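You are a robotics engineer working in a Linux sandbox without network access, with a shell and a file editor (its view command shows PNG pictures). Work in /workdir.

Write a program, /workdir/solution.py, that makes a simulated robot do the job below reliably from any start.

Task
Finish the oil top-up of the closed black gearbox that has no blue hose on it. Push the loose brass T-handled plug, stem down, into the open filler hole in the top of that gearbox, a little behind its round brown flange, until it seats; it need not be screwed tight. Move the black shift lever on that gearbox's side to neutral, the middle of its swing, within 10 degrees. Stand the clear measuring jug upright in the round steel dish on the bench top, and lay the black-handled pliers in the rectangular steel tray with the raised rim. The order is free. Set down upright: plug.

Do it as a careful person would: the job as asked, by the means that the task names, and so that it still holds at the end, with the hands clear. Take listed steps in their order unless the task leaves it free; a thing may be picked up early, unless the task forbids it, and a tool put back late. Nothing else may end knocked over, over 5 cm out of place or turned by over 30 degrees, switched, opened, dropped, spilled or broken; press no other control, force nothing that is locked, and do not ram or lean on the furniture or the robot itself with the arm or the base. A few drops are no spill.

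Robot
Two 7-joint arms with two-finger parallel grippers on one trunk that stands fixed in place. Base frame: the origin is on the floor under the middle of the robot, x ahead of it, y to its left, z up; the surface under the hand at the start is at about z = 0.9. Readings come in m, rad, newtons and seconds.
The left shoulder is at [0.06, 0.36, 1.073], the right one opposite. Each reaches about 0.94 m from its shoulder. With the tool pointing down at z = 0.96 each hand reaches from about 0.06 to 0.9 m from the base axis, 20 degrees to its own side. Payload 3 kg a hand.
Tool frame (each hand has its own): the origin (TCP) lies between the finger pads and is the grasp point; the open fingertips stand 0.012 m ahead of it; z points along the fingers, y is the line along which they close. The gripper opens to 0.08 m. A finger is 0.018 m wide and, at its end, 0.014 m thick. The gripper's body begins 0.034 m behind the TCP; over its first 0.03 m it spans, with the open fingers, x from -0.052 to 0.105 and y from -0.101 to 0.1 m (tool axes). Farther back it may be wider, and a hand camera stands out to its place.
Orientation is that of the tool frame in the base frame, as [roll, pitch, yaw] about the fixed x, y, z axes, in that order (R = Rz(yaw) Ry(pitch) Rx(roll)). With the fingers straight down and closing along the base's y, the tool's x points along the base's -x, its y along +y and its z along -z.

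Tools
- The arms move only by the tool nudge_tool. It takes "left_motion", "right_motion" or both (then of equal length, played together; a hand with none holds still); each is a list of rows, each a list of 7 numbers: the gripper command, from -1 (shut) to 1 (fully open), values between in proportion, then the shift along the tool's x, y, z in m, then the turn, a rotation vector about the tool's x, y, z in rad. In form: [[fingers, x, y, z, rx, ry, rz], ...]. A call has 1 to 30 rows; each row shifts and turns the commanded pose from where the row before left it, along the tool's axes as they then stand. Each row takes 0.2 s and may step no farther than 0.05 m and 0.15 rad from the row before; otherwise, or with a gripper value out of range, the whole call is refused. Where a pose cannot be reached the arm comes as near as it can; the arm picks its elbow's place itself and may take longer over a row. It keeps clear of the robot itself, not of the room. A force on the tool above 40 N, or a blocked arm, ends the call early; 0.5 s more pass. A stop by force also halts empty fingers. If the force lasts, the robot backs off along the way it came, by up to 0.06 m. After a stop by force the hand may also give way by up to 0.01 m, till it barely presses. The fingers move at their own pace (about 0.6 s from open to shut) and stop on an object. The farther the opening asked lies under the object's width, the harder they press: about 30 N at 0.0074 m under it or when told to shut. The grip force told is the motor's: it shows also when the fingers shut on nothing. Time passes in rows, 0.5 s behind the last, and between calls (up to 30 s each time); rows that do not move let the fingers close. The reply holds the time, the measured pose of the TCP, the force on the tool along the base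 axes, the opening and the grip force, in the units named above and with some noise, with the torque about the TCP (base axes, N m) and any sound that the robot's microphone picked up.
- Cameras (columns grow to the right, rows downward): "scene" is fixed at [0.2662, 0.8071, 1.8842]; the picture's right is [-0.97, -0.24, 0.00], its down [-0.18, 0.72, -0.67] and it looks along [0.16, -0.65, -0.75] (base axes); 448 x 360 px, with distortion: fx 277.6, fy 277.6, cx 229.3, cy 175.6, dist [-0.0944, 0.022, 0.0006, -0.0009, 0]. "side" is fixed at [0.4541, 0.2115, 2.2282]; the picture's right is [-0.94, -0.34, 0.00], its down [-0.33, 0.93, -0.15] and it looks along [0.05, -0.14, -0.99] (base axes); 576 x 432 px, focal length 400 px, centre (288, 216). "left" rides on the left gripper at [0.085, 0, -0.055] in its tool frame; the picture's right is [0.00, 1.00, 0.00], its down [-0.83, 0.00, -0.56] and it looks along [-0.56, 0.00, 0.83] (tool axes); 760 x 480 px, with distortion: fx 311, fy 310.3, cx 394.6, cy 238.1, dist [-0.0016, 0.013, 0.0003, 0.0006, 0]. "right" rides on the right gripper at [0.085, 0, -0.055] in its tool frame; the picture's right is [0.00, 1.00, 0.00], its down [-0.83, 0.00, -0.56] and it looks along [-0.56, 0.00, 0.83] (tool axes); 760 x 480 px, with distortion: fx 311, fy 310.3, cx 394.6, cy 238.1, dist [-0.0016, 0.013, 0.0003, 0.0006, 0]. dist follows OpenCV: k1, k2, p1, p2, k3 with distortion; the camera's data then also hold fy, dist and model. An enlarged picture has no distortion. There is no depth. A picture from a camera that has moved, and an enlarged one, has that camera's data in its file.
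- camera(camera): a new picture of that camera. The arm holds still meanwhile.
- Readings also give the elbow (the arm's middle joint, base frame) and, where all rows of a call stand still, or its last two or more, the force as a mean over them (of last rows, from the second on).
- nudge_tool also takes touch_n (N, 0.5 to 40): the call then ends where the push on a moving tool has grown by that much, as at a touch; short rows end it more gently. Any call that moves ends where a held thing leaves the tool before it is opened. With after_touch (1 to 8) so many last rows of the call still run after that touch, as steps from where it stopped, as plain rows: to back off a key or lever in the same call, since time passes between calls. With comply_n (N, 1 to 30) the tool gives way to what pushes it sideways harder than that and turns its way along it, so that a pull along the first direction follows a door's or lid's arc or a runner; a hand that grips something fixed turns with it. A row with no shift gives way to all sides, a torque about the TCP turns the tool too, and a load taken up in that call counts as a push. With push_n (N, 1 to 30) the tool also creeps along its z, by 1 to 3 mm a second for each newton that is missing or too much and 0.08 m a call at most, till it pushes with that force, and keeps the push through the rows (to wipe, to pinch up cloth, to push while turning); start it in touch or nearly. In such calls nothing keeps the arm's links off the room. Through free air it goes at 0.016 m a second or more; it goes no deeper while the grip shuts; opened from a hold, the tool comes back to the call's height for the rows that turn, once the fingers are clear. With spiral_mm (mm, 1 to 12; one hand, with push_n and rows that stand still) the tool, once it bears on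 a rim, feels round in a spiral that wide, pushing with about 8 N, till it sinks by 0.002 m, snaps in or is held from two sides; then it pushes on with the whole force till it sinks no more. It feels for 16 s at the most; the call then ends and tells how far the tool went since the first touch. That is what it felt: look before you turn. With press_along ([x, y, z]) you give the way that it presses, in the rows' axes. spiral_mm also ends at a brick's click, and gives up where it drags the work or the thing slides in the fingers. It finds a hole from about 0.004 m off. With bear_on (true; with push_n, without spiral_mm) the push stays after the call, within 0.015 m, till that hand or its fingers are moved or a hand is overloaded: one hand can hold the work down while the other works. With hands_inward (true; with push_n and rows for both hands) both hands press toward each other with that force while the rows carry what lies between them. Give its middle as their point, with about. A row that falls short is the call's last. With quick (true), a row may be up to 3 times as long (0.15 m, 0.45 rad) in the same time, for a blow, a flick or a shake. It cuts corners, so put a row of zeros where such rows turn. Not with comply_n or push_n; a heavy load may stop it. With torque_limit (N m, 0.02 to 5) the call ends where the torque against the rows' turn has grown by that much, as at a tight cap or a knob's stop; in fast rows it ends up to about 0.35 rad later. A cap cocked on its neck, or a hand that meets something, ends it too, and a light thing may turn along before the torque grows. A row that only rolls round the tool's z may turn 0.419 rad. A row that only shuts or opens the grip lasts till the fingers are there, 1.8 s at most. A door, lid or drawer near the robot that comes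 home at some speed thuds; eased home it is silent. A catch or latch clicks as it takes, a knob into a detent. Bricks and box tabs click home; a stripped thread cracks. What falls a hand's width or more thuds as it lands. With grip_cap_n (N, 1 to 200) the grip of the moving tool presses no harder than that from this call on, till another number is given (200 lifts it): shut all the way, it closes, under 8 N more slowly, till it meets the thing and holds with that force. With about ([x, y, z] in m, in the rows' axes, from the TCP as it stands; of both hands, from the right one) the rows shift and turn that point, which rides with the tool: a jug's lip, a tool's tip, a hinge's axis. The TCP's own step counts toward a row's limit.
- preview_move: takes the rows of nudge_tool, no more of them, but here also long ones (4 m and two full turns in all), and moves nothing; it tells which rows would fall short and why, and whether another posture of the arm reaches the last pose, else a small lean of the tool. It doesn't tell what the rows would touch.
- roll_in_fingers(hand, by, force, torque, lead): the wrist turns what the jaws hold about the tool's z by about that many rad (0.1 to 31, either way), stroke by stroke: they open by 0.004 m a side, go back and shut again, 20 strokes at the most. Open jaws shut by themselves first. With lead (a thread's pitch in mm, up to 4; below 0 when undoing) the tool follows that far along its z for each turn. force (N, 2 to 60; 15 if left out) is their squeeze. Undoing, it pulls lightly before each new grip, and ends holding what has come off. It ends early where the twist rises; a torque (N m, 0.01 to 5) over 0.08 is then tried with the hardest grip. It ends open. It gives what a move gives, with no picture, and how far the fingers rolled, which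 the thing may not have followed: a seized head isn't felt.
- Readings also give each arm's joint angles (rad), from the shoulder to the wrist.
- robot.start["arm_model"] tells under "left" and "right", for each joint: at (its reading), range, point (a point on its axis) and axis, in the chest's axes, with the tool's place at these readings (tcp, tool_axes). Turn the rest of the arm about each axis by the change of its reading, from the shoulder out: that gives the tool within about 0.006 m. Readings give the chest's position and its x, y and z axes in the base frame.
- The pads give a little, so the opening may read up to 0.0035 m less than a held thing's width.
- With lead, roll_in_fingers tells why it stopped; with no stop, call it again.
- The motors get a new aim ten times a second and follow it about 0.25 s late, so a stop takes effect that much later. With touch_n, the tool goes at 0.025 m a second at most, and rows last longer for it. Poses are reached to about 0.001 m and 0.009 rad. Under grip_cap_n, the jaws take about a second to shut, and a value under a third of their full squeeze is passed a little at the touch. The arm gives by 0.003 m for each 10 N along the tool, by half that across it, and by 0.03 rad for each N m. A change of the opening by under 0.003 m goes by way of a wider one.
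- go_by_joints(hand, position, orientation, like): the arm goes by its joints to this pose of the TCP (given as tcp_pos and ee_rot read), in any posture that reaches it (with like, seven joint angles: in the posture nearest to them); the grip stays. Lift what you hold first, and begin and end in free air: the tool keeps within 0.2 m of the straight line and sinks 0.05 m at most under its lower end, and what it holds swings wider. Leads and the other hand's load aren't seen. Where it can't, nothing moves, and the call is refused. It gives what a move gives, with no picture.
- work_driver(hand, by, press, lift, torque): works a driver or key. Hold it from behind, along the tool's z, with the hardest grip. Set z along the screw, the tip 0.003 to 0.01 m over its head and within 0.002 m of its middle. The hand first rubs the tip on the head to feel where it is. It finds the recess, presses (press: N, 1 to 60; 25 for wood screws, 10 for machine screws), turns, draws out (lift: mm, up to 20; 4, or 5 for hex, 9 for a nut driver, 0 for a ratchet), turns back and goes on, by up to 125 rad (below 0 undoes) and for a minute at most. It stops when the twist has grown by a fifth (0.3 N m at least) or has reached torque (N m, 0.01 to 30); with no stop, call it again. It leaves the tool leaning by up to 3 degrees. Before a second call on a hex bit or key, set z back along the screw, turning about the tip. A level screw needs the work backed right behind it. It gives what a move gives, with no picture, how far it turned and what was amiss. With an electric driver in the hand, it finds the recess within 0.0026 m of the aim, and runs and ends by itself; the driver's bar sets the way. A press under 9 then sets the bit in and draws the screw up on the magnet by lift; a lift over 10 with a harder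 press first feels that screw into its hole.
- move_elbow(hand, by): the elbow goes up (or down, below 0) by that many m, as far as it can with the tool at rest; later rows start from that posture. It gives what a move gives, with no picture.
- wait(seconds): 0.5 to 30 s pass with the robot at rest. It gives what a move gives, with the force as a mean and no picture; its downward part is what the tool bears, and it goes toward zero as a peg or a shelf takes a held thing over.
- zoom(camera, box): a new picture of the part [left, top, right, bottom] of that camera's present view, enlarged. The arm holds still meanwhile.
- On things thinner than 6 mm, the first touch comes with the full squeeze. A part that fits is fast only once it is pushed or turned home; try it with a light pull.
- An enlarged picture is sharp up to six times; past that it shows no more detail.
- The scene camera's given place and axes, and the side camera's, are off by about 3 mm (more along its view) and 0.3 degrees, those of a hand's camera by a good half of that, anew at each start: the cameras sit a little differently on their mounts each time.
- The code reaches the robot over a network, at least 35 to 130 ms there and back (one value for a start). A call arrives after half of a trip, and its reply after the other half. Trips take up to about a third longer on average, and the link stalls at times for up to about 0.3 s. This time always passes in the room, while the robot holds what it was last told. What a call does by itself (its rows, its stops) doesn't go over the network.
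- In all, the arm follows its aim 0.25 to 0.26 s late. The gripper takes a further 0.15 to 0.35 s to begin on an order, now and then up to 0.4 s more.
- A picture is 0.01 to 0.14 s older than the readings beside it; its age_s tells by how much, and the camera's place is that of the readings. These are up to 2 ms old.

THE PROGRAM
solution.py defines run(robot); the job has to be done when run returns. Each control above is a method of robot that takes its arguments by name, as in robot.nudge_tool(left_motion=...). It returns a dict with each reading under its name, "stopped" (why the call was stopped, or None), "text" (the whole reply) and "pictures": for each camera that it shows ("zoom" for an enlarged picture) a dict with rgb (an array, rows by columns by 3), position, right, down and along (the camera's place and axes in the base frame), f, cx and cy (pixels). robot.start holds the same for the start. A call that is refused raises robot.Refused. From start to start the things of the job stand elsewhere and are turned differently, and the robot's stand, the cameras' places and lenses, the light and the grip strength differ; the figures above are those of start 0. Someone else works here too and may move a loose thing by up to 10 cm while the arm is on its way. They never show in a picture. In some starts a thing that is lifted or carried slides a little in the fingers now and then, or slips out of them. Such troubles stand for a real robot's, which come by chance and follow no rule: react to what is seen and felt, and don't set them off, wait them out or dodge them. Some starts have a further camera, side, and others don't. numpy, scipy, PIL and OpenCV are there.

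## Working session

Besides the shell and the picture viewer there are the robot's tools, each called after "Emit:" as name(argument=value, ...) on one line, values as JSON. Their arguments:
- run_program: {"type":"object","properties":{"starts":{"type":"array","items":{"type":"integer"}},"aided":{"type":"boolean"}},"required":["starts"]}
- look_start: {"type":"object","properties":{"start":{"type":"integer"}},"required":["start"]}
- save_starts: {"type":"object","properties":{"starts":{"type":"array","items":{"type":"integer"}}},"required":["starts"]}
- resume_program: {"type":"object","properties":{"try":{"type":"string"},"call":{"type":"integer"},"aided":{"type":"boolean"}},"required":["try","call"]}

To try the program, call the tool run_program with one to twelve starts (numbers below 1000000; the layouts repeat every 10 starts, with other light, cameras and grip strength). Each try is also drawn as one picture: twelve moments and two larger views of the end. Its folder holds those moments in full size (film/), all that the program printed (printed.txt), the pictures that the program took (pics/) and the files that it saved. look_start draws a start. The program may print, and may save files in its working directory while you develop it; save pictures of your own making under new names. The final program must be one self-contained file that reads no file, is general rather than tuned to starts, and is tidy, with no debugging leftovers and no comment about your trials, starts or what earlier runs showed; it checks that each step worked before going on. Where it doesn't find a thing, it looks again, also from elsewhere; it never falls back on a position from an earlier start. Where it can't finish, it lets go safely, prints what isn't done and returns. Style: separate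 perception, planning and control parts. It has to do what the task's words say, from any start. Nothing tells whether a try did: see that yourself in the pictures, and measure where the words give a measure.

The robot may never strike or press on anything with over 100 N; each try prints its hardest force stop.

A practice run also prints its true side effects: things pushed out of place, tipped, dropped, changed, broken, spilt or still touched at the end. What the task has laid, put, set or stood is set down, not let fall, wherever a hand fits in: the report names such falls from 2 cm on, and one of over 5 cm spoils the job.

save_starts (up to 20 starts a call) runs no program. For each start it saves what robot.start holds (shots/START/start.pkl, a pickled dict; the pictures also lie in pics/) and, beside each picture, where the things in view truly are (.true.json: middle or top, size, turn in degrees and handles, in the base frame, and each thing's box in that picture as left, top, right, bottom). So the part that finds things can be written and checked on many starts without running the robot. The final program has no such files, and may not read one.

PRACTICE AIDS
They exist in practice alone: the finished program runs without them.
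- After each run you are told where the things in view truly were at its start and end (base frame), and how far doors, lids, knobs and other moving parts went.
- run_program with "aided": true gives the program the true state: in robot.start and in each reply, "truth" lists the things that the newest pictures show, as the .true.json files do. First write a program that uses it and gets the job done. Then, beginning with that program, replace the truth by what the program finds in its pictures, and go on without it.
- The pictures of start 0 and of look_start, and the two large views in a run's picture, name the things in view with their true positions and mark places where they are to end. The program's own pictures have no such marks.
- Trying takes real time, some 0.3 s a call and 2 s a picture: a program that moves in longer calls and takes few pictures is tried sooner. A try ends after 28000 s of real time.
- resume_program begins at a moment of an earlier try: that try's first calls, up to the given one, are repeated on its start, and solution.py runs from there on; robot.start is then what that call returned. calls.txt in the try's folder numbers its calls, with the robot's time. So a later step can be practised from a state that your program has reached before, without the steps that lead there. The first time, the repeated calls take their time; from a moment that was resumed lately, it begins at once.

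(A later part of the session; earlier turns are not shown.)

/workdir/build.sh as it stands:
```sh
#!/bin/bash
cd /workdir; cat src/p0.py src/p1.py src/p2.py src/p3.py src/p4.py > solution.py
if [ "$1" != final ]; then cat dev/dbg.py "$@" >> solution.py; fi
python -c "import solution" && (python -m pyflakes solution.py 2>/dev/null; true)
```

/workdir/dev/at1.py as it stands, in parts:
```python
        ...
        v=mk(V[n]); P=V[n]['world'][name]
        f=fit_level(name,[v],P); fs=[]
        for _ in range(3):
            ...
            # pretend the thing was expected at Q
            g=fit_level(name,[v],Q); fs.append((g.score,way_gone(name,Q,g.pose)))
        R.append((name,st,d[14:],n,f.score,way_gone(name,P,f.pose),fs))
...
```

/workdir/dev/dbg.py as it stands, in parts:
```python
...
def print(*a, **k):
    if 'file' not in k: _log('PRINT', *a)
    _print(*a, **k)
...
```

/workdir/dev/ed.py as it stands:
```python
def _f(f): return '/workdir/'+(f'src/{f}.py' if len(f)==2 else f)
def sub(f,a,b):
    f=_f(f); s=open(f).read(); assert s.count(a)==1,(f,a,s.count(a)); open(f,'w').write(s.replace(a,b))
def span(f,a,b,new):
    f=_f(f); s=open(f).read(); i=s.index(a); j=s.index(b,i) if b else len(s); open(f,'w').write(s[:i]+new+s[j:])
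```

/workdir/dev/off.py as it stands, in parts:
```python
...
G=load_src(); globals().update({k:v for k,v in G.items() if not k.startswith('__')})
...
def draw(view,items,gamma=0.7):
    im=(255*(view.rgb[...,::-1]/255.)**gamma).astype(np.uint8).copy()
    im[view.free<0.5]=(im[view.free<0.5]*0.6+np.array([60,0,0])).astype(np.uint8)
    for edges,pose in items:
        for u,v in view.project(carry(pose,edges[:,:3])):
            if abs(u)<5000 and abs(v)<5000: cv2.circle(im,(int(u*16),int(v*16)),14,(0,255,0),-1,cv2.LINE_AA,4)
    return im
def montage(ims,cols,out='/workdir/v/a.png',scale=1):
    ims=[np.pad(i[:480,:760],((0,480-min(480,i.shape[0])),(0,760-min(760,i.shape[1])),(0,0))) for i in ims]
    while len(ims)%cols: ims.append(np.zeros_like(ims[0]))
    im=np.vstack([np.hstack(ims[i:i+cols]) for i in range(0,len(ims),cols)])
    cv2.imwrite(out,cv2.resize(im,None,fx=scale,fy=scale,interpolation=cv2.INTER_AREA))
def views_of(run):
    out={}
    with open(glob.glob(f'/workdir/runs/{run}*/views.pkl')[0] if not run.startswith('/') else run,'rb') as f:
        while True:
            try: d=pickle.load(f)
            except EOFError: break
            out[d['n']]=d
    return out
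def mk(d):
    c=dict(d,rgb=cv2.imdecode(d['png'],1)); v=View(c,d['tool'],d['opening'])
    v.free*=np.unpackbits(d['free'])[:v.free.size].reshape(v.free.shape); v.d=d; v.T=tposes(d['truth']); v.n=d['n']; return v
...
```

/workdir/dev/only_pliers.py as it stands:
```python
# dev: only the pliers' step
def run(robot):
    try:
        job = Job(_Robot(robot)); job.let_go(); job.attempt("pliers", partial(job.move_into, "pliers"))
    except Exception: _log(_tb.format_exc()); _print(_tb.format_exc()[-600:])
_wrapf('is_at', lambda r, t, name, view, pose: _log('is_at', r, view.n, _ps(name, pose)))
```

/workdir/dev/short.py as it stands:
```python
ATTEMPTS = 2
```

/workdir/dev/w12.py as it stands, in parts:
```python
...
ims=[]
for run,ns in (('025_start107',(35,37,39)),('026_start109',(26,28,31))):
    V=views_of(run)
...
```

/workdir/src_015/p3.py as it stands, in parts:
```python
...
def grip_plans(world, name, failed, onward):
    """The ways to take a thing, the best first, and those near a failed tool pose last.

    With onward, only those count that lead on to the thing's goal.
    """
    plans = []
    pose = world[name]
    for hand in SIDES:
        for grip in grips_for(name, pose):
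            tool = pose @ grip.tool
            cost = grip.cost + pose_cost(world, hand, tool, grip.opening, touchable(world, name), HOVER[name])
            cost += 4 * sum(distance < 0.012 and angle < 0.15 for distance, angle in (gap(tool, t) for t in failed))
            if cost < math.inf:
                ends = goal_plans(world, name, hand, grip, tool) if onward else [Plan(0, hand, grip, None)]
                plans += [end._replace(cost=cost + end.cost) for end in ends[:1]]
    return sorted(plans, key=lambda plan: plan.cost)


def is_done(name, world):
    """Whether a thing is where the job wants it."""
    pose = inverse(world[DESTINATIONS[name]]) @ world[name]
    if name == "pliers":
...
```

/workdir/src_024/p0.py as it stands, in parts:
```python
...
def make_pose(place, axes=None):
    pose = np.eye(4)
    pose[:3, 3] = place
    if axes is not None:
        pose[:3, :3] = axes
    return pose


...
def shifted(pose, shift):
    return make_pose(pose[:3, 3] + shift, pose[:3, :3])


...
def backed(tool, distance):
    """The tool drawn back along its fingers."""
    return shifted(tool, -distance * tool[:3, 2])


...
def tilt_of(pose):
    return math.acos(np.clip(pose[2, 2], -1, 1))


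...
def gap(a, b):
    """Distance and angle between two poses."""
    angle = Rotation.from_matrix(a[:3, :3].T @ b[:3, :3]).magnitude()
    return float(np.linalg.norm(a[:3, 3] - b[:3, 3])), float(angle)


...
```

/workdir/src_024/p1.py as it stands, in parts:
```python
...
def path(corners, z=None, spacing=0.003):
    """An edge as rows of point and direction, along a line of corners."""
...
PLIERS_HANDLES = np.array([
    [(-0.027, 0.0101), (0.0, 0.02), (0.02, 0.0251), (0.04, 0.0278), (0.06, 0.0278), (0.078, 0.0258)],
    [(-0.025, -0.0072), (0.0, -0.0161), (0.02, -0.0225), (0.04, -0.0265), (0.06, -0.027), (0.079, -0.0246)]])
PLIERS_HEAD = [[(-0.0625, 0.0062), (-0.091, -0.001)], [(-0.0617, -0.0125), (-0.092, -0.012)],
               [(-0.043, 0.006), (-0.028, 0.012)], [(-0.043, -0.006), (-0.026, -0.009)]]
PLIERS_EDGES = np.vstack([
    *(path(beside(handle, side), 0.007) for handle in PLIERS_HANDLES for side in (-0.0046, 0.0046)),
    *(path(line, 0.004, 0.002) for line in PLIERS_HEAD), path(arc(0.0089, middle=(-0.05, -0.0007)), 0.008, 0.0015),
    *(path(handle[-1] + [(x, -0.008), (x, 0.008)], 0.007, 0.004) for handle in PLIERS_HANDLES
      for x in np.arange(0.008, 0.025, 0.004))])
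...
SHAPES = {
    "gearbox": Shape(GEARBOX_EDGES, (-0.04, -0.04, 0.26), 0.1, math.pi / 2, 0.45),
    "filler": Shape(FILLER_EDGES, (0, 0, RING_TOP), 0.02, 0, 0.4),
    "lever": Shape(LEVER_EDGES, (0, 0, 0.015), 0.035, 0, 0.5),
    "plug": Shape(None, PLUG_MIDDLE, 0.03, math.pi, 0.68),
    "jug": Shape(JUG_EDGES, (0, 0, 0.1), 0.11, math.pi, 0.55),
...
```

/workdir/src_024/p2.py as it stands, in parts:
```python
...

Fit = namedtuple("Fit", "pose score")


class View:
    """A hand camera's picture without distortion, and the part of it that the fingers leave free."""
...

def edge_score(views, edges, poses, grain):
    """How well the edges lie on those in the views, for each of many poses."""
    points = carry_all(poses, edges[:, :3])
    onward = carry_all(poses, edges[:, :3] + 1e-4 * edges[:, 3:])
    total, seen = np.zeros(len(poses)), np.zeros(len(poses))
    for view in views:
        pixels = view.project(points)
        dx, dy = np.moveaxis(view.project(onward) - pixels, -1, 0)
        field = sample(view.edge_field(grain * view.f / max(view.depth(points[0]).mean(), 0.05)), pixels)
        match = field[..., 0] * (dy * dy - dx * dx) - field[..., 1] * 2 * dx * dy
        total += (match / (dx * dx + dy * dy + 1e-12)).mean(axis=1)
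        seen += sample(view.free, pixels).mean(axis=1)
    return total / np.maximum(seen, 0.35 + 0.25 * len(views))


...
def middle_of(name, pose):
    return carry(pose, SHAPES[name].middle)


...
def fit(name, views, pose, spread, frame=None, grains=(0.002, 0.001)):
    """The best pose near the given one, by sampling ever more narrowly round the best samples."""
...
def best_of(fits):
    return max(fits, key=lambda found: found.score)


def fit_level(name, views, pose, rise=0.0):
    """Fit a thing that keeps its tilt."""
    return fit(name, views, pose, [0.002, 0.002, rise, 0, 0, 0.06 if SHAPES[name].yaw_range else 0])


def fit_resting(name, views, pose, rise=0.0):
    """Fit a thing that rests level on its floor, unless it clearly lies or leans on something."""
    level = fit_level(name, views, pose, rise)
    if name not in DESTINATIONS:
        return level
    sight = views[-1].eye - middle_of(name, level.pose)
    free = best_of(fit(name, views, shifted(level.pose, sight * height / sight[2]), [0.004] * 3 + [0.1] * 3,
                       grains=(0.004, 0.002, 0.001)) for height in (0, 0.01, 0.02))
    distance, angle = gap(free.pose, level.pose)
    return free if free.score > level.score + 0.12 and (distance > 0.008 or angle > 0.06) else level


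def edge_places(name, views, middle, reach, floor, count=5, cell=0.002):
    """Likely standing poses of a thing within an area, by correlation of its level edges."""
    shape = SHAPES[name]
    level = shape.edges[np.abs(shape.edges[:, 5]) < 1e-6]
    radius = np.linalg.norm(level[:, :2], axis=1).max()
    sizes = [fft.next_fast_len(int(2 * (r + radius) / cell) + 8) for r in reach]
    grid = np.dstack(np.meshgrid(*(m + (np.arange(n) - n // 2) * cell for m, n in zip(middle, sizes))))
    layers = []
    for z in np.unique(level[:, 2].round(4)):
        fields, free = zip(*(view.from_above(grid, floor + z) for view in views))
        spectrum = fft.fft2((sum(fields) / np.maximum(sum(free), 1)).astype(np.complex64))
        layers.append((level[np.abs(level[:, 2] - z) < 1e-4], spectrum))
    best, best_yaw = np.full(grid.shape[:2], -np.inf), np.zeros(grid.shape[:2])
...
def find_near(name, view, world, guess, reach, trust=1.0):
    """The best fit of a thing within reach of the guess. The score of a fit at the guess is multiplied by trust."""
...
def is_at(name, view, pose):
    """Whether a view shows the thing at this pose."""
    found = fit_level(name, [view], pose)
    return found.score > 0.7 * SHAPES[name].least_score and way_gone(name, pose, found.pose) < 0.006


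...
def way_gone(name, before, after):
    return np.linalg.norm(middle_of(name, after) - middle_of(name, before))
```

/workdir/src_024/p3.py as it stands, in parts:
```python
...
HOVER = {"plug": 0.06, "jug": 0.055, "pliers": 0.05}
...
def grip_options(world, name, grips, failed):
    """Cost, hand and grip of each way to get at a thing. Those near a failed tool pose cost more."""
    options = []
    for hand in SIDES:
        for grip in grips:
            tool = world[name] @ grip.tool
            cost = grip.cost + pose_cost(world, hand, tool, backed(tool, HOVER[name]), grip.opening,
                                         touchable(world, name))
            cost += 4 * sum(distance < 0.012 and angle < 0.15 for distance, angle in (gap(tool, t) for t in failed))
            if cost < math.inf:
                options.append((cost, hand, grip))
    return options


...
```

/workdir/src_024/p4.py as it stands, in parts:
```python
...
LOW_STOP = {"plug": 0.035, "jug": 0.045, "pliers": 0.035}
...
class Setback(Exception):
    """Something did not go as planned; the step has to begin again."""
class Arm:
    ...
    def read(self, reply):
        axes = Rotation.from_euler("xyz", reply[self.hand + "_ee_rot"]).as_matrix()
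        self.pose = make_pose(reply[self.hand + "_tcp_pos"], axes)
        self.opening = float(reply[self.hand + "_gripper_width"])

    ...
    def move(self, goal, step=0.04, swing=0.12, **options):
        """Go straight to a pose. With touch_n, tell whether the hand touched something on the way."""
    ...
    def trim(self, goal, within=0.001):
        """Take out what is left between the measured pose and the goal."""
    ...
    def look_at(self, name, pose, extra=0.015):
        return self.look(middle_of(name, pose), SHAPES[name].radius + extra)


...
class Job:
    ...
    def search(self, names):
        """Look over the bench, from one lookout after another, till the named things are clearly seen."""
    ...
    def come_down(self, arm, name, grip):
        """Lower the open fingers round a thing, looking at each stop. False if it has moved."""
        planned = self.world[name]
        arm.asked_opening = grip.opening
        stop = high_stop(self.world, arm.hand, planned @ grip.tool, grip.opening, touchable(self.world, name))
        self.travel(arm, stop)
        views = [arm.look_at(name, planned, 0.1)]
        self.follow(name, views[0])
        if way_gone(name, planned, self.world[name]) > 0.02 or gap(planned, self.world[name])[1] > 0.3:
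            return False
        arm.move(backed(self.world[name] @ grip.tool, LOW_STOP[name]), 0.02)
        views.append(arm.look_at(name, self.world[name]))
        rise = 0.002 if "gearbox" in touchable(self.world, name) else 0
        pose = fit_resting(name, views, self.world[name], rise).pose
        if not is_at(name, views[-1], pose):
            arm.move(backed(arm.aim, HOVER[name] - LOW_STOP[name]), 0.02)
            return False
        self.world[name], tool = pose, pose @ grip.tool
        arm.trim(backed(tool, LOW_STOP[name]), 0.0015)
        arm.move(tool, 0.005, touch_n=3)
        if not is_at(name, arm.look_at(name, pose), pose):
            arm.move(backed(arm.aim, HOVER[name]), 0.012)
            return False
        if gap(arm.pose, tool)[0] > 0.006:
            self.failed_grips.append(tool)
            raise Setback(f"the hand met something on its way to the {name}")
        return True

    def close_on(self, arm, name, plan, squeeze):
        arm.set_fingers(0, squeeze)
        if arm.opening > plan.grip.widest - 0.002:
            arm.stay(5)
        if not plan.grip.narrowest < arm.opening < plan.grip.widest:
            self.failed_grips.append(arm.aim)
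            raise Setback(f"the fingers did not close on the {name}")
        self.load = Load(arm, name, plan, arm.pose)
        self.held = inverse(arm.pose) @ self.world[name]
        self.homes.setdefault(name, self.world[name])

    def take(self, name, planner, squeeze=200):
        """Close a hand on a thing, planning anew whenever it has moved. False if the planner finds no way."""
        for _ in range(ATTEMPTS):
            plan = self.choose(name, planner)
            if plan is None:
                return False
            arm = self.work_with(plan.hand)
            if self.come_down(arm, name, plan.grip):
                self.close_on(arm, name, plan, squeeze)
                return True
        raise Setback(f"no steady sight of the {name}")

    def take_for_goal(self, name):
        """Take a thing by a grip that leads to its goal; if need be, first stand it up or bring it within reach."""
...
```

```bash
cd /workdir && grep -v "  fit \[.*\] 0\.[0-4]" runs/027_start109/log.txt | grep "plans_to\|PRINT\|sight 2.*pliers\|touch" | cut -c1-170 | head -20; cd dev; cat > pl_collect.py <<'E'
from off import *
import re,os
out=[]
for d in sorted(glob.glob('/workdir/runs/02[0-5]*_start*')):
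    if not os.path.exists(d+'/views.pkl') or not os.path.exists(d+'/log.txt'): continue
    L=open(d+'/log.txt').read().split('\n'); ns=[]
    for i,l in enumerate(L):
        m=re.search(r'fit \[(\d+), (\d+)\] [\d.]+ pliers ',l)
        if m:
            n=int(m.group(2)); ns=[(int(m.group(1)),'high'),(n,'low')]
            for k in range(i,min(i+14,len(L)-1)):
                m2=re.search(r'fit \[(\d+)\] [\d.]+ pliers',L[k+1])
                if "'touch_n': 3" in L[k] and m2: ns.append((int(m2.group(1)),'bottom')); break
            break
    for l in L:
        m=re.search(r'fit \[(\d+)\] (0\.[6-9]|1\.)\d* pliers .*err\[ *([-\d.]+) +([-\d.]+)',l)
        if m and abs(float(m.group(3)))<10 and abs(float(m.group(4)))<10: ns.append((int(m.group(1)),'zoom')); break
    if not ns: continue
    V=views_of(d+'/views.pkl')
    for n,st in ns:
        if n in V:
            t=V[n]['truth'].get('circlip pliers',{})
            if 'centre' in t and t['centre'][2]<0.906 and not t.get('tilt'): out.append((d[14:],n,st,V[n]))
pickle.dump(out,open('/tmp/pl.pkl','wb')); print(len(out))
E
python pl_collect.py; python - <<'E'
import pickle
D=pickle.load(open('/tmp/pl.pkl','rb')); print(D[0][3]['truth']['circlip pliers'], D[0][3]['truth'].get('pliers handle'))
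from collections import Counter; print(Counter(d[2] for d in D))
E
```

```text
[  8 211.9] sight 2 [0.56, 0.5, 0.44, 0.43, 0.33] pliers (0.5909,0.4187,0.9000) y72 t0 err[-4.6 -0.8 -0. ] -0 1.6s
[ 20 230.0] plans_to_goal pliers 4 [('l', 2.13, 54), ('l', 2.48, -125), ('l', 2.53, -93), ('l', 2.58, 86)] 0.0s
[ 29 243.6]    mv l 8 {'touch_n': 3} [0.6204 0.423  0.9267] w 0.0241 j7 0.843 STOP touch 
[ 30 243.6] PRINT pliers: the hand met something on its way to the pliers
[ 32 247.6]    mv l 10 {'touch_n': 8} [0.6199 0.4227 0.9709] w 0.039 j7 0.841  
[ 37 255.0] sight 2 [0.57, 0.48, 0.44, 0.43, 0.31] pliers (0.5915,0.4188,0.9000) y72 t0 err[-4.  -0.6 -0. ] -0 1.7s
[ 41 255.0] plans_to_goal pliers 4 [('l', 2.48, -125), ('l', 2.51, -93), ('l', 2.55, 86), ('l', 6.14, 54)] 0.0s
[ 49 272.6]    mv l 8 {'touch_n': 3} [0.6196 0.4242 0.913 ] w 0.0232 j7 -2.552 STOP touch 
[ 59 286.2]    mv l 8 {'touch_n': 3} [0.3556 0.4611 0.9282] w 0.0095 j7 0.079  
[ 60 288.2]    mv l 13 {'touch_n': 3} [0.3551 0.4608 0.9175] w 0.0095 j7 0.079 STOP touch 
101
{'name': 'circlip pliers', 'centre': [0.521, 0.419, 0.905], 'size': [0.18, 0.054, 0.014], 'yaw': -90.0, 'tilt': 0, 'foot_top_z': [0.898, 0.912]} {'name': 'pliers handle', 'centre': [0.491, 0.438, 0.906], 'moves': 'turns', 'axis': [0.0, 0.0, -1.0], 'pivot': [0.503, 0.379, 0.905], 'now': -0.0, 'shut_open': [0.0, 14.0]}
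Counter({'high': 26, 'low': 26, 'zoom': 26, 'bottom': 23})
```

```bash
cd /workdir/dev && cat > pl2.py <<'E'
from off import *
D=pickle.load(open('/tmp/pl.pkl','rb'))[::2]
D+= [x for x in pickle.load(open('/tmp/pl.pkl','rb')) if x[0]=='025_start107' and x[2]=='bottom']
path,arc,beside,edge_score,varied=G['path'],G['arc'],G['beside'],G['edge_score'],G['varied']
names={}
H=PLIERS_HANDLES
p=dict(hw=.0046,hz=.007,jz=.004,px=-.05,py=-.0007,pr=.0089,pz=.008,nz=.004)
for i in range(2):
    for k in range(6): p[f'h{i}{k}']=H[i,k,1]
    p[f'a{i}']=H[i,0,0]; p[f'e{i}']=H[i,5,0]
for i,l in enumerate(PLIERS_HEAD):
    for k in range(2): p[f'j{i}{k}']=l[k][1]
def model(p):
    Hh=H.copy()
    for i in range(2):
        Hh[i,:,1]=[p[f'h{i}{k}'] for k in range(6)]; Hh[i,0,0]=p[f'a{i}']; Hh[i,5,0]=p[f'e{i}']
    J=[[(l[k][0],p[f'j{i}{k}']) for k in range(2)] for i,l in enumerate(PLIERS_HEAD)]
    return np.vstack([*(path(beside(h,s),p['hz']) for h in Hh for s in(-p['hw'],p['hw'])),
      *(path(l,p['jz'] if i<2 else p['nz'],0.002) for i,l in enumerate(J)), path(arc(p['pr'],middle=(p['px'],p['py'])),p['pz'],0.0015),
      *(path(h[-1]+[(x,-.008),(x,.008)],p['hz'],0.004) for h in Hh for x in np.arange(.008,.025,.004))])
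S=[]
for run,n,st,d in D:
    v=mk(d); S.append([v,v.T['pliers'],st]); v.T['pliers'][2,3]=0.9
def setm(E): G['SHAPES']['pliers']=G['SHAPES']['pliers']._replace(edges=E)
def refit(E,wide):
    setm(E)
    for s in S:
        if wide:
            xs=np.arange(-.008,.0081,.001); P=varied(s[1],make_pose(s[1][:3,3]),[(x,y,0,0,0,0) for x in xs for y in xs]); s[1]=P[np.argmax(edge_score([s[0]],E,P,.001))]
        s[1]=fit('pliers',[s[0]],s[1],[.001,.001,.001,0,0,.015],grains=(.001,.001)).pose
        s[1][2,3]=np.clip(s[1][2,3],.896,.904)
def tot(p): 
    E=model(p); return np.array([edge_score([s[0]],E,s[1][None],.001)[0] for s in S])
refit(model(p),True); step=4e-4
def rep(it): t=tot(p); print(it,{st:t[[s[2]==st for s in S]].mean().round(3) for st in('zoom','high','low','bottom')},t.min().round(2),'z',np.mean([s[1][2,3] for s in S]).round(4),flush=True)
rep(-1)
for it in range(8):
    for k in p:
        if k[0] in 'ae' : continue
        ks=(-2,-1,0,1,2); sc=[tot({**p,k:p[k]+j*step}).mean() for j in ks]; p[k]+=ks[int(np.argmax(sc))]*step
    refit(model(p),False); rep(it)
    if it>=3: step*=.7
print({k:round(float(v)*1e3,1) for k,v in p.items()}); pickle.dump(p,open('/tmp/plp.pkl','wb'))
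pick=[[s for s in S if s[2]==st][k] for st,k in(('zoom',0),('low',0),('bottom',1),('bottom',-1))]
montage([draw(s[0],[(model(p),s[1])],0.5) for s in pick],2)
E
time timeout 560 python pl2.py
```

```text
-1 {'zoom': np.float64(0.765), 'high': np.float64(0.625), 'low': np.float64(0.725), 'bottom': np.float64(0.647)} 0.53 z 0.899
0 {'zoom': np.float64(0.739), 'high': np.float64(0.654), 'low': np.float64(0.732), 'bottom': np.float64(0.686)} 0.55 z 0.8986
1 {'zoom': np.float64(0.718), 'high': np.float64(0.656), 'low': np.float64(0.734), 'bottom': np.float64(0.686)} 0.55 z 0.8988
2 {'zoom': np.float64(0.657), 'high': np.float64(0.653), 'low': np.float64(0.735), 'bottom': np.float64(0.689)} 0.53 z 0.8988
3 {'zoom': np.float64(0.653), 'high': np.float64(0.655), 'low': np.float64(0.739), 'bottom': np.float64(0.689)} 0.49 z 0.8987
4 {'zoom': np.float64(0.654), 'high': np.float64(0.661), 'low': np.float64(0.735), 'bottom': np.float64(0.689)} 0.5 z 0.8987
5 {'zoom': np.float64(0.601), 'high': np.float64(0.66), 'low': np.float64(0.736), 'bottom': np.float64(0.694)} 0.43 z 0.8988
6 {'zoom': np.float64(0.636), 'high': np.float64(0.663), 'low': np.float64(0.74), 'bottom': np.float64(0.697)} 0.55 z 0.8988
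7 {'zoom': np.float64(0.586), 'high': np.float64(0.666), 'low': np.float64(0.739), 'bottom': np.float64(0.697)} 0.48 z 0.8988
{'hw': 4.6, 'hz': 7.0, 'jz': 4.0, 'px': -50.2, 'py': -0.8, 'pr': 9.0, 'pz': 7.4, 'nz': 2.9, 'h00': 10.9, 'h01': 20.0, 'h02': 24.9, 'h03': 28.1, 'h04': 27.9, 'h05': 25.8, 'a0': -27.0, 'e0': 78.0, 'h10': -7.7, 'h11': -16.2, 'h12': -22.3, 'h13': -26.5, 'h14': -26.9, 'h15': -24.6, 'a1': -25.0, 'e1': 79.0, 'j00': 6.5, 'j01': -1.2, 'j10': -11.6, 'j11': -11.3, 'j20': 5.7, 'j21': 13.1, 'j30': -5.8, 'j31': -9.4}
real	0m16.983s
user	0m16.830s
sys	0m0.330s
```

View /workdir/v/a.png

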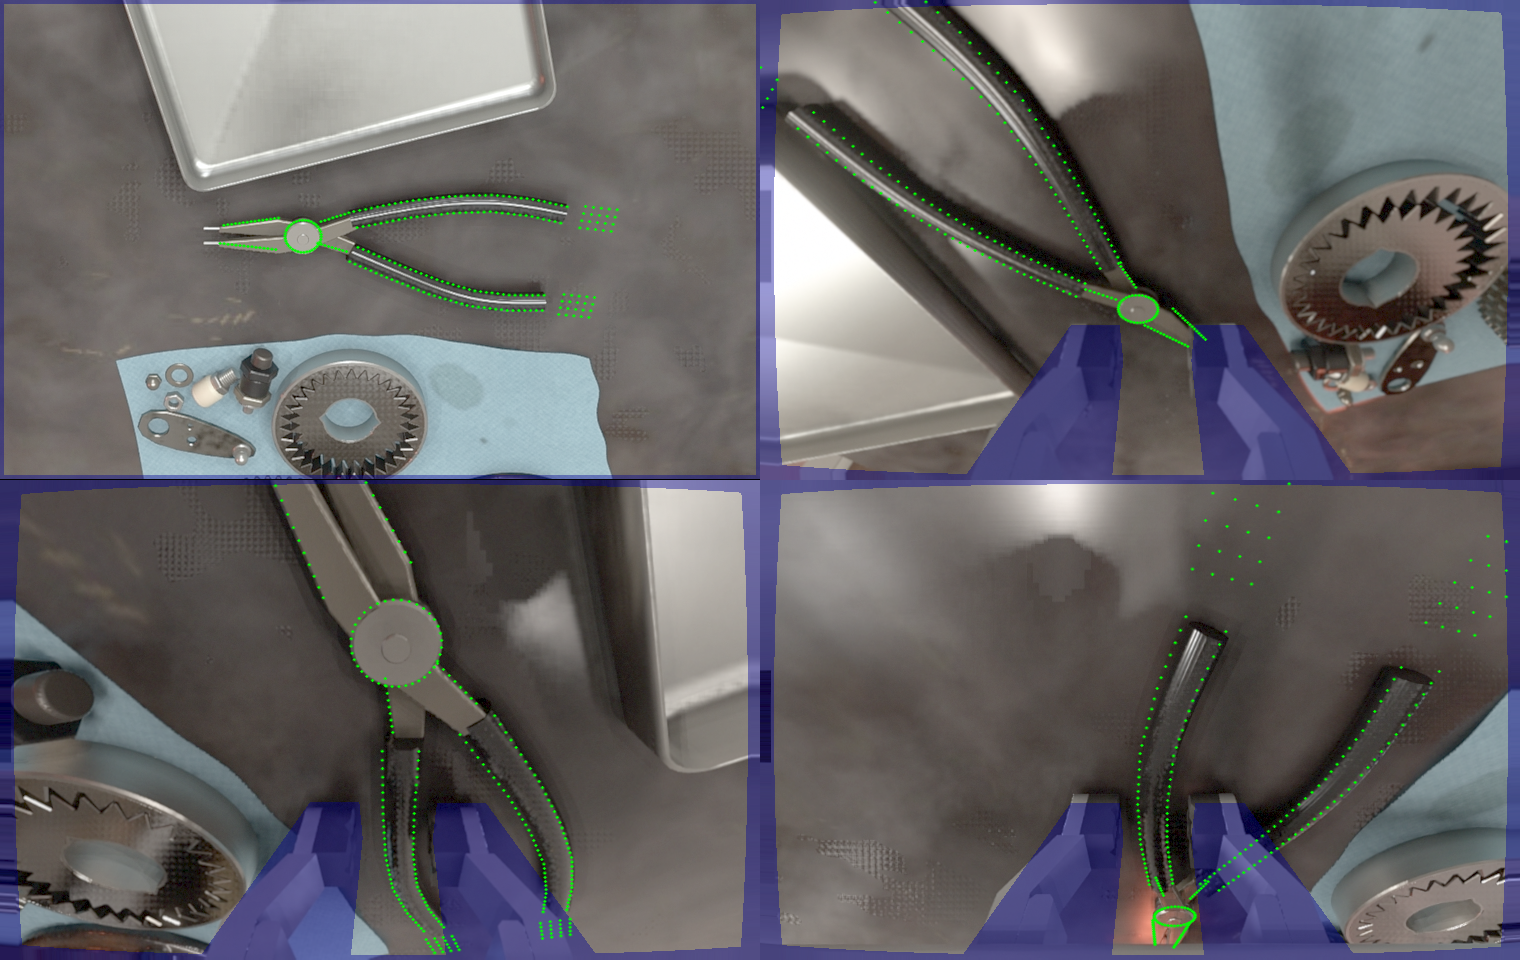

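```bash
cd /workdir/dev && cat > pl3.py <<'E'
from off import *
D=pickle.load(open('/tmp/pl.pkl','rb')); rng=np.random.default_rng(0)
from collections import defaultdict
R=defaultdict(list)
for run,n,st,d in D:
    v=mk(d); T=v.T['pliers']; T[2,3]=.9
    P=d['world'].get('pliers',T) if st=='bottom' else T
    f=find_near('pliers',v,{},P,0.015) if st!='bottom' else None
    if f: R[st].append((f.score,abs(f.pose[2,3]-.9)>1e-6,np.linalg.norm(f.pose[:2,3]-T[:2,3])))
    if st=='low': P=find_near('pliers',v,{},T,0.015).pose
    if st in('low','bottom'):
        R['at'+st].append(G['is_at']('pliers',v,P))
        for _ in range(4):
            a=rng.uniform(0,6.28); r=rng.uniform(.025,.1); R['false'+st].append(G['is_at']('pliers',v,shifted(P,[r*np.cos(a),r*np.sin(a),0])))
for k,r in R.items():
    r=np.array(r,float)
    print(k,len(r),r.mean(0).round(3),r.min(0).round(3),r.max(0).round(3))
V=views_of('021_start53'); W=views_of('022_start67')
for VV,ns in((V,(322,329,344,356,359,352)),(W,(87,91,93,114,116,140,142))):
  for n in ns:
    if n not in VV: continue
    v=mk(VV[n]); T=v.T['pliers']; T[2,3]=.9; f=find_near('pliers',v,{},T,0.02); t=v.d['truth']['circlip pliers']
    print(n,round(f.score,2),'z',f.pose[2,3].round(3),'tilt',round(np.degrees(tilt_of(f.pose))),'true',t['centre'][2],t['tilt'],end=' | ')
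E
python pl3.py; echo; cat > e3.py <<'E'
from ed import *
sub('p1','''PLIERS_HEAD = [[(-0.0625, 0.0062), (-0.091, -0.001)], [(-0.0617, -0.0125), (-0.092, -0.012)],
               [(-0.043, 0.006), (-0.028, 0.012)], [(-0.043, -0.006), (-0.026, -0.009)]]''',
'''PLIERS_HEAD = [[(-0.0625, 0.0064), (-0.091, -0.001)], [(-0.0617, -0.012), (-0.092, -0.0115)],
               [(-0.043, 0.0057), (-0.028, 0.013)], [(-0.043, -0.0058), (-0.026, -0.0094)]]''')
sub('p1','path(beside(handle, side), 0.007)','path(beside(handle, side), 0.006)')
sub('p1','path(line, 0.004, 0.002) for line in PLIERS_HEAD), path(arc(0.0089, middle=(-0.05, -0.0007)), 0.008, 0.0015)','path(line, 0.003, 0.002) for line in PLIERS_HEAD), path(arc(0.009, middle=(-0.05, -0.0007)), 0.007, 0.0015)')
sub('p1','(x, 0.008)], 0.007, 0.004)','(x, 0.008)], 0.006, 0.004)')
sub('p2','''Fit = namedtuple("Fit", "pose score")
''','''Fit = namedtuple("Fit", "pose score")
# How far off a hand camera's given place may be.
CAMERA_ERROR = 0.002
''')
span('p2','    sight = views[-1].eye - middle_of(name, level.pose)','def edge_places','''    sight = views[-1].eye - middle_of(name, level.pose)
    to_beat = best_of([level, fit_level(name, views, level.pose, CAMERA_ERROR)]).score + 0.1
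    leaning = []
    for height in (0, 0.01, 0.02):
        start = shifted(level.pose, sight * height / sight[2])
        free = fit(name, views, start, [0.004] * 3 + [0.1] * 3, grains=(0.004, 0.002, 0.001))
        distance, angle = gap(free.pose, level.pose)
        sunk = middle_of(name, level.pose)[2] - middle_of(name, free.pose)[2] > 2 * CAMERA_ERROR
        if free.score > to_beat and (distance > 0.008 or angle > 0.06) and not sunk:
            leaning.append(free)
    return best_of([level] + leaning)


''')
sub('p2','''    found = fit_level(name, [view], pose)
    return found.score > 0.7 * SHAPES[name].least_score and way_gone(name, pose, found.pose) < 0.006''',
'''    fits = (fit_level(name, [view], pose, rise) for rise in (0, CAMERA_ERROR))
    return any(found.score > 0.7 * SHAPES[name].least_score and way_gone(name, pose, found.pose) < 0.009
               for found in fits)''')
E
python e3.py; python pl3.py
```

```text
high 26 [0.613 0.077 0.002] [0.522 0.    0.001] [0.731 1.    0.005]
low 26 [0.651 0.077 0.003] [0.493 0.    0.001] [0.834 1.    0.009]
atlow 26 1.0 1.0 1.0
falselow 104 0.038 0.0 1.0
atbottom 23 0.957 0.0 1.0
falsebottom 92 0.087 0.0 1.0
zoom 26 [0.788 0.    0.003] [0.657 0.    0.   ] [0.909 0.    0.005]

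high 26 [0.629 0.    0.002] [0.536 0.    0.001] [0.715 0.    0.005]
low 26 [0.656 0.    0.003] [0.472 0.    0.   ] [0.848 0.    0.008]
atlow 26 1.0 1.0 1.0
falselow 104 0.106 0.0 1.0
atbottom 23 1.0 1.0 1.0
falsebottom 92 0.141 0.0 1.0
zoom 26 [0.765 0.    0.003] [0.636 0.    0.001] [0.885 0.    0.005]Traceback (most recent call last):
  File "/workdir/dev/pl3.py", line 18, in <module>
    V=views_of('021_start53'); W=views_of('022_start67')
  File "/workdir/dev/off.py", line 48, in views_of
    with open(glob.glob(f'/workdir/runs/{run}*/views.pkl')[0] if not run.startswith('/') else run,'rb') as f:
              ~~~~~~~~~~~~~~~~~~~~~~~~~~~~~~~~~~~~~~~~~~~~^^^
IndexError: list index out of range
Traceback (most recent call last):
  File "/workdir/dev/pl3.py", line 18, in <module>
    V=views_of('021_start53'); W=views_of('022_start67')
  File "/workdir/dev/off.py", line 48, in views_of
    with open(glob.glob(f'/workdir/runs/{run}*/views.pkl')[0] if not run.startswith('/') else run,'rb') as f:
              ~~~~~~~~~~~~~~~~~~~~~~~~~~~~~~~~~~~~~~~~~~~~^^^
IndexError: list index out of range
```

```bash
cd /workdir/dev && cat > e4.py <<'E'
from ed import *
sub('p2','''    fits = (fit_level(name, [view], pose, rise) for rise in (0, CAMERA_ERROR))
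    return any(found.score > 0.7 * SHAPES[name].least_score and way_gone(name, pose, found.pose) < 0.009
               for found in fits)''','''    found = best_of(fit_level(name, [view], pose, rise) for rise in (0, CAMERA_ERROR))
    return found.score > 0.8 * SHAPES[name].least_score and way_gone(name, pose, found.pose) < 0.009''')
sub('dev/pl3.py',"V=views_of('021_start53'); ","V={}; ")
sub('dev/at1.py',"f=fit_level(name,[v],P); fs=[]","FL=lambda Q: best_of(fit_level(name,[v],Q,r) for r in(0,.002)); f=FL(P); fs=[]")
sub('dev/at1.py',"g=fit_level(name,[v],Q)","g=FL(Q)")
E
python e4.py; python pl3.py; echo; timeout 500 python at1.py
```

```text
high 26 [0.629 0.    0.002] [0.536 0.    0.001] [0.715 0.    0.005]
low 26 [0.656 0.    0.003] [0.472 0.    0.   ] [0.848 0.    0.008]
atlow 26 0.923 0.0 1.0
falselow 104 0.029 0.0 1.0
atbottom 23 0.913 0.0 1.0
falsebottom 92 0.087 0.0 1.0
zoom 26 [0.765 0.    0.003] [0.636 0.    0.001] [0.885 0.    0.005]
87 0.46 z 0.9 tilt 0 true 0.916 10 | 91 0.76 z 0.912 tilt 11 true 0.916 10 | 93 0.64 z 0.911 tilt 11 true 0.916 10 | 114 0.6 z 0.911 tilt 10 true 0.916 9 | 116 0.46 z 0.9 tilt 0 true 0.916 9 | 140 0.77 z 0.913 tilt 4 true 0.923 0 | 142 0.47 z 0.9 tilt 0 true 0.923 0 | 
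jug low 25 true [0.56 0.57 0.63 0.74 0.82] drift [1.9 3.5 3.6 3.6] false [0.14 0.24 0.3  0.5 ]
    [('022_start62', 40, 0.56, 2), ('023_start72', 43, 0.57, 3), ('020_start42', 42, 0.6, 2), ('020_start41', 41, 0.67, 1)]
jug bottom 25 true [0.47 0.48 0.54 0.6  0.65] drift [2.1 3.9 4.5 5.1] false [0.12 0.2  0.29 0.37]
    [('022_start69', 44, 0.47, 2), ('023_start79', 44, 0.49, 1), ('020_start34', 46, 0.53, 5), ('022_start64', 53, 0.56, 2)]
pliers low 40 true [0.13 0.24 0.55 0.58 0.63] drift [ 3.   7.3 14.4 16.5] false [0.26 0.4  0.48 0.78]
    [('023_start77', 61, 0.13, 13), ('023_start72', 66, 0.23, 15), ('023_start71', 64, 0.27, 16), ('020_start42', 63, 0.48, 4)]
pliers bottom 37 true [0.46 0.47 0.52 0.58 0.64] drift [ 2.6  8.  11.2 11.4] false [0.26 0.4  0.43 0.51]
    [('020_start42', 87, 0.46, 11), ('020_start42', 65, 0.47, 3), ('022_start60', 67, 0.51, 11), ('022_start67', 96, 0.52, 4)]
plug low 37 true [0.78 0.8  0.81 0.85 0.88] drift [2.1 4.9 5.7 6.1] false [0.   0.76 0.86 0.96]
    [('023_start75', 167, 0.78, 4), ('023_start73', 96, 0.8, 2), ('023_start78', 112, 0.8, 2), ('023_start77', 95, 0.8, 1)]
plug bottom 37 true [0.67 0.7  0.74 0.77 0.83] drift [2.7 6.2 7.  7.3] false [0.   0.7  0.84 0.96]
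    [('023_start78', 136, 0.67, 1), ('023_start75', 170, 0.7, 2), ('023_start77', 98, 0.73, 1), ('020_start43', 80, 0.73, 3)]
```

```bash
cd /workdir/dev && cat > e5.py <<'E'
from ed import *
sub('p2','''    found = best_of(fit_level(name, [view], pose, rise) for rise in (0, CAMERA_ERROR))
    return found.score > 0.8 * SHAPES[name].least_score and way_gone(name, pose, found.pose) < 0.009''',
'''    shape = SHAPES[name]
    return any(found.score > 0.75 * shape.least_score and way_gone(name, pose, found.pose) < 0.005 + shape.radius / 10
               for found in (fit_level(name, [view], pose, rise) for rise in (0, CAMERA_ERROR)))''')
sub('p3','''            cost += 4 * sum(distance < 0.012 and angle < 0.15 for distance, angle in (gap(tool, t) for t in failed))
''','''            cost += sum(6 if angle < 0.15 else 3 for distance, angle in map(partial(gap, tool), failed)
                        if distance < 0.012)
''')
sub('p4','''"""Lower the open fingers round a thing, looking at each stop. False if it has moved."""''','''"""Lower the open fingers round a thing, looking at each stop. False if it has moved or the way is blocked."""''')
span('p4','''        if not is_at(name, views[-1], pose):''','''    def close_on''','''        tool = pose @ grip.tool
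        if is_at(name, views[-1], pose):
            self.world[name] = pose
            arm.trim(backed(tool, LOW_STOP[name]), 0.0015)
            arm.move(tool, 0.003, touch_n=3)
            if gap(arm.pose, tool)[0] < 0.006 and is_at(name, arm.look_at(name, pose), pose):
                return True
        self.failed_grips.append(tool)
        arm.move(backed(arm.aim, HOVER[name] - gap(arm.aim, tool)[0]), 0.012)
        return False

''')
sub('p4','''        raise Setback(f"no steady sight of the {name}")

    def take_for_goal''','''        raise Setback(f"the fingers do not get round the {name}")

    def take_for_goal''')
sub('p4','''"""Close a hand on a thing, planning anew whenever it has moved. False if the planner finds no way."""''','''"""Close a hand on a thing, planning anew whenever the approach fails. False if the planner finds no way."""''')
sub('p4','rise = 0.002 if "gearbox"','rise = CAMERA_ERROR if "gearbox"')
E
python e5.py; python pl3.py; cd ..; sed -n '/def come_down/,/def close_on/p' src/p4.py; awk 'length>120{print FILENAME": "FNR}' src/*.py; sed -i 's/^ATTEMPTS = 2/ATTEMPTS = 4/' dev/short.py; ./build.sh dev/only_pliers.py dev/short.py
```

```text
high 26 [0.629 0.    0.002] [0.536 0.    0.001] [0.715 0.    0.005]
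low 26 [0.656 0.    0.003] [0.472 0.    0.   ] [0.848 0.    0.008]
atlow 26 1.0 1.0 1.0
falselow 104 0.125 0.0 1.0
atbottom 23 1.0 1.0 1.0
falsebottom 92 0.196 0.0 1.0
zoom 26 [0.765 0.    0.003] [0.636 0.    0.001] [0.885 0.    0.005]
87 0.46 z 0.9 tilt 0 true 0.916 10 | 91 0.76 z 0.912 tilt 11 true 0.916 10 | 93 0.64 z 0.911 tilt 11 true 0.916 10 | 114 0.6 z 0.911 tilt 10 true 0.916 9 | 116 0.46 z 0.9 tilt 0 true 0.916 9 | 140 0.77 z 0.913 tilt 4 true 0.923 0 | 142 0.47 z 0.9 tilt 0 true 0.923 0 |     def come_down(self, arm, name, grip):
        """Lower the open fingers round a thing, looking at each stop. False if it has moved or the way is blocked."""
        planned = self.world[name]
        arm.asked_opening = grip.opening
        stop = high_stop(self.world, arm.hand, planned @ grip.tool, grip.opening, touchable(self.world, name))
        self.travel(arm, stop)
        views = [arm.look_at(name, planned, 0.1)]
        self.follow(name, views[0])
        if way_gone(name, planned, self.world[name]) > 0.02 or gap(planned, self.world[name])[1] > 0.3:
            return False
        arm.move(backed(self.world[name] @ grip.tool, LOW_STOP[name]), 0.02)
        views.append(arm.look_at(name, self.world[name]))
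        rise = CAMERA_ERROR if "gearbox" in touchable(self.world, name) else 0
        pose = fit_resting(name, views, self.world[name], rise).pose
        tool = pose @ grip.tool
        if is_at(name, views[-1], pose):
            self.world[name] = pose
            arm.trim(backed(tool, LOW_STOP[name]), 0.0015)
            arm.move(tool, 0.003, touch_n=3)
            if gap(arm.pose, tool)[0] < 0.006 and is_at(name, arm.look_at(name, pose), pose):
                return True
        self.failed_grips.append(tool)
        arm.move(backed(arm.aim, HOVER[name] - gap(arm.aim, tool)[0]), 0.012)
        return False

    def close_on(self, arm, name, plan, squeeze):
```

Emit:
run_program(starts=[107], aided=true)

```text
start 107: the program ran to its end; ended at 65 s after 55 calls; force stops 0; side effects: none; picture: runs/028_start107/film.png
truly, at the start (base frame, m): oil filler plug middle [0.44, 0.0, 0.918], turned -90.0 degrees; bolted gearbox middle [0.686, -0.12, 1.065], turned 90.0 degrees; bolted shift lever middle [0.615, -0.217, 1.171], turned to 31.9 degrees (shut -32.0, open 32.0); measuring jug middle [0.444, -0.181, 0.972], turned -77.0 degrees; parts dish top [0.651, -0.411, 0.914], turned 127.0 degrees; circlip pliers middle [0.571, 0.219, 0.905], turned -90.0 degrees; drying tray top [0.383, 0.43, 0.901], turned 116.0 degrees; bolted output coupling middle [0.52, -0.14, 1.112], turned to 0.0 degrees (shut 0.0, open 360.0); bolt shank middle [0.7, -0.27, 1.148], slid to 0.0 (shut 0.0, open 0.063); inner mounting bolt middle [0.7, -0.307, 1.148], turned to 0.0 degrees (shut 0.0, open 14283.0); outer mounting bolt middle [0.7, 0.083, 1.149], turned to 0.0 degrees (shut 0.0, open 9474.0); bolt shank middle [0.7, 0.057, 1.149], slid to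 0.0 (shut 0.0, open 0.042)
truly, at the end (base frame, m): oil filler plug middle [0.44, 0.0, 0.918], turned -90.0 degrees; bolted gearbox middle [0.686, -0.12, 1.065], turned 90.0 degrees; bolted shift lever middle [0.615, -0.217, 1.171], turned to 31.9 degrees (shut -32.0, open 32.0); measuring jug middle [0.444, -0.181, 0.972], turned -77.0 degrees; parts dish top [0.651, -0.411, 0.914], turned 127.0 degrees; circlip pliers middle [0.403, 0.429, 0.909], turned -58.0 degrees; drying tray top [0.383, 0.43, 0.901], turned 116.0 degrees; pliers handle middle [0.367, 0.428, 0.91], turned to -0.0 degrees (shut 0.0, open 14.0); drying tray middle [0.383, 0.43, 0.909], turned 116.0 degrees; inspection cover middle [0.4, 0.76, 0.904], turned -90.0 degrees; bolted output coupling middle [0.52, -0.14, 1.112], turned to 0.0 degrees (shut 0.0, open 360.0); pump drive gear middle [0.661, 0.204, 0.907], turned -96.0 degrees; pump ring gear middle [0.666, 0.204, 0.907], turned -95.0 degrees; neutral switch middle [0.639, 0.154, 0.91], turned -135.0 degrees; breather middle [0.642, 0.133, 0.907], turned 37.0 degrees; washer middle [0.64, 0.112, 0.901], turned -90.0 degrees
truly, parts that move: bolted shift lever turns from -32 (shut) to 32 (open) degrees: 31.9 at the start, 31.9 to 31.9 on the way, 31.9 at the end; bolted output coupling turns from 0 (shut) to 360 (open) degrees: 0 at the start, 0 to 0 on the way, 0 at the end; bolt shank slides from 0 (shut) to 63 (open) mm: 0 at the start, 0 to 0 on the way, 0 at the end; inner mounting bolt turns from 0 (shut) to 14283 (open) degrees: 0 at the start, 0 to 0 on the way, 0 at the end; outer mounting bolt turns from 0 (shut) to 9474 (open) degrees: 0 at the start, 0 to 0 on the way, 0 at the end; bolt shank slides from 0 (shut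) to 42 (open) mm: 0 at the start, 0 to 0 on the way, 0 at the end; pliers handle turns from 0 (shut) to 14 (open) degrees: -0 at the start, -0 to -0 on the way, -0 at the end
```

Emit:
resume_program(try="024_start109", call=101, aided=true)

```text
start 109: the program ran to its end; ended at 213 s after 55 calls; force stops 0; side effects: none; picture: runs/029_start109/film.png
truly, at the start (base frame, m): oil filler plug middle [0.44, 0.2, 0.918], turned -90.0 degrees; bolted gearbox middle [0.686, 0.08, 1.065], turned 90.0 degrees; bolted shift lever middle [0.615, -0.018, 1.171], turned to 31.9 degrees (shut -32.0, open 32.0); measuring jug middle [0.386, -0.092, 0.972], turned 137.0 degrees; parts dish top [0.6, -0.23, 0.914], turned -80.0 degrees; circlip pliers middle [0.572, 0.419, 0.905], turned -90.0 degrees; drying tray top [0.38, 0.454, 0.901], turned 28.0 degrees; bolted output coupling middle [0.52, 0.06, 1.112], turned to 0.0 degrees (shut 0.0, open 360.0); inner mounting bolt middle [0.7, -0.107, 1.148], turned to 0.0 degrees (shut 0.0, open 14283.0); bolt shank middle [0.7, -0.07, 1.148], slid to 0.0 (shut 0.0, open 0.063); outer mounting bolt middle [0.7, 0.283, 1.149], turned to 0.0 degrees (shut 0.0, open 9474.0); bolt shank middle [0.7, 0.256, 1.149], slid to 0.0 (shut 0.0, open 0.042)
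truly, at the end (base frame, m): oil filler plug middle [0.44, 0.2, 0.918], turned -90.0 degrees; bolted gearbox middle [0.686, 0.08, 1.065], turned 90.0 degrees; bolted shift lever middle [0.611, -0.018, 1.172], turned to -0.2 degrees (shut -32.0, open 32.0); measuring jug middle [0.586, -0.218, 0.986], turned 140.0 degrees; parts dish top [0.6, -0.23, 0.914], turned -80.0 degrees; circlip pliers middle [0.389, 0.439, 0.909], turned -146.0 degrees; drying tray top [0.38, 0.454, 0.901], turned 28.0 degrees; pliers handle middle [0.387, 0.474, 0.91], turned to -0.0 degrees (shut 0.0, open 14.0); drying tray middle [0.38, 0.454, 0.909], turned 28.0 degrees; neutral switch middle [0.639, 0.353, 0.91], turned -133.0 degrees; pump drive gear middle [0.662, 0.408, 0.907], turned -92.0 degrees; pump ring gear middle [0.667, 0.408, 0.907], turned -92.0 degrees; breather middle [0.642, 0.333, 0.907], turned 37.0 degrees; washer middle [0.64, 0.312, 0.901], turned -90.0 degrees; nut middle [0.656, 0.309, 0.903], turned -80.0 degrees; shift arm middle [0.68, 0.32, 0.908], turned -109.0 degrees
truly, parts that move: bolted shift lever turns from -32 (shut) to 32 (open) degrees: 31.9 at the start, -0.2 to 31.9 on the way, -0.2 at the end; bolted output coupling turns from 0 (shut) to 360 (open) degrees: 0 at the start, 0 to 0 on the way, 0 at the end; inner mounting bolt turns from 0 (shut) to 14283 (open) degrees: 0 at the start, 0 to 0 on the way, 0 at the end; bolt shank slides from 0 (shut) to 63 (open) mm: 0 at the start, 0 to 0 on the way, 0 at the end; outer mounting bolt turns from 0 (shut) to 9474 (open) degrees: 0 at the start, 0 to 0 on the way, 0 at the end; bolt shank slides from 0 (shut) to 42 (open) mm: 0 at the start, 0 to 0 on the way, 0 at the end; pliers handle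 turns from 0 (shut) to 14 (open) degrees: -0 at the start, -0 to 0.5 on the way, -0 at the end
```

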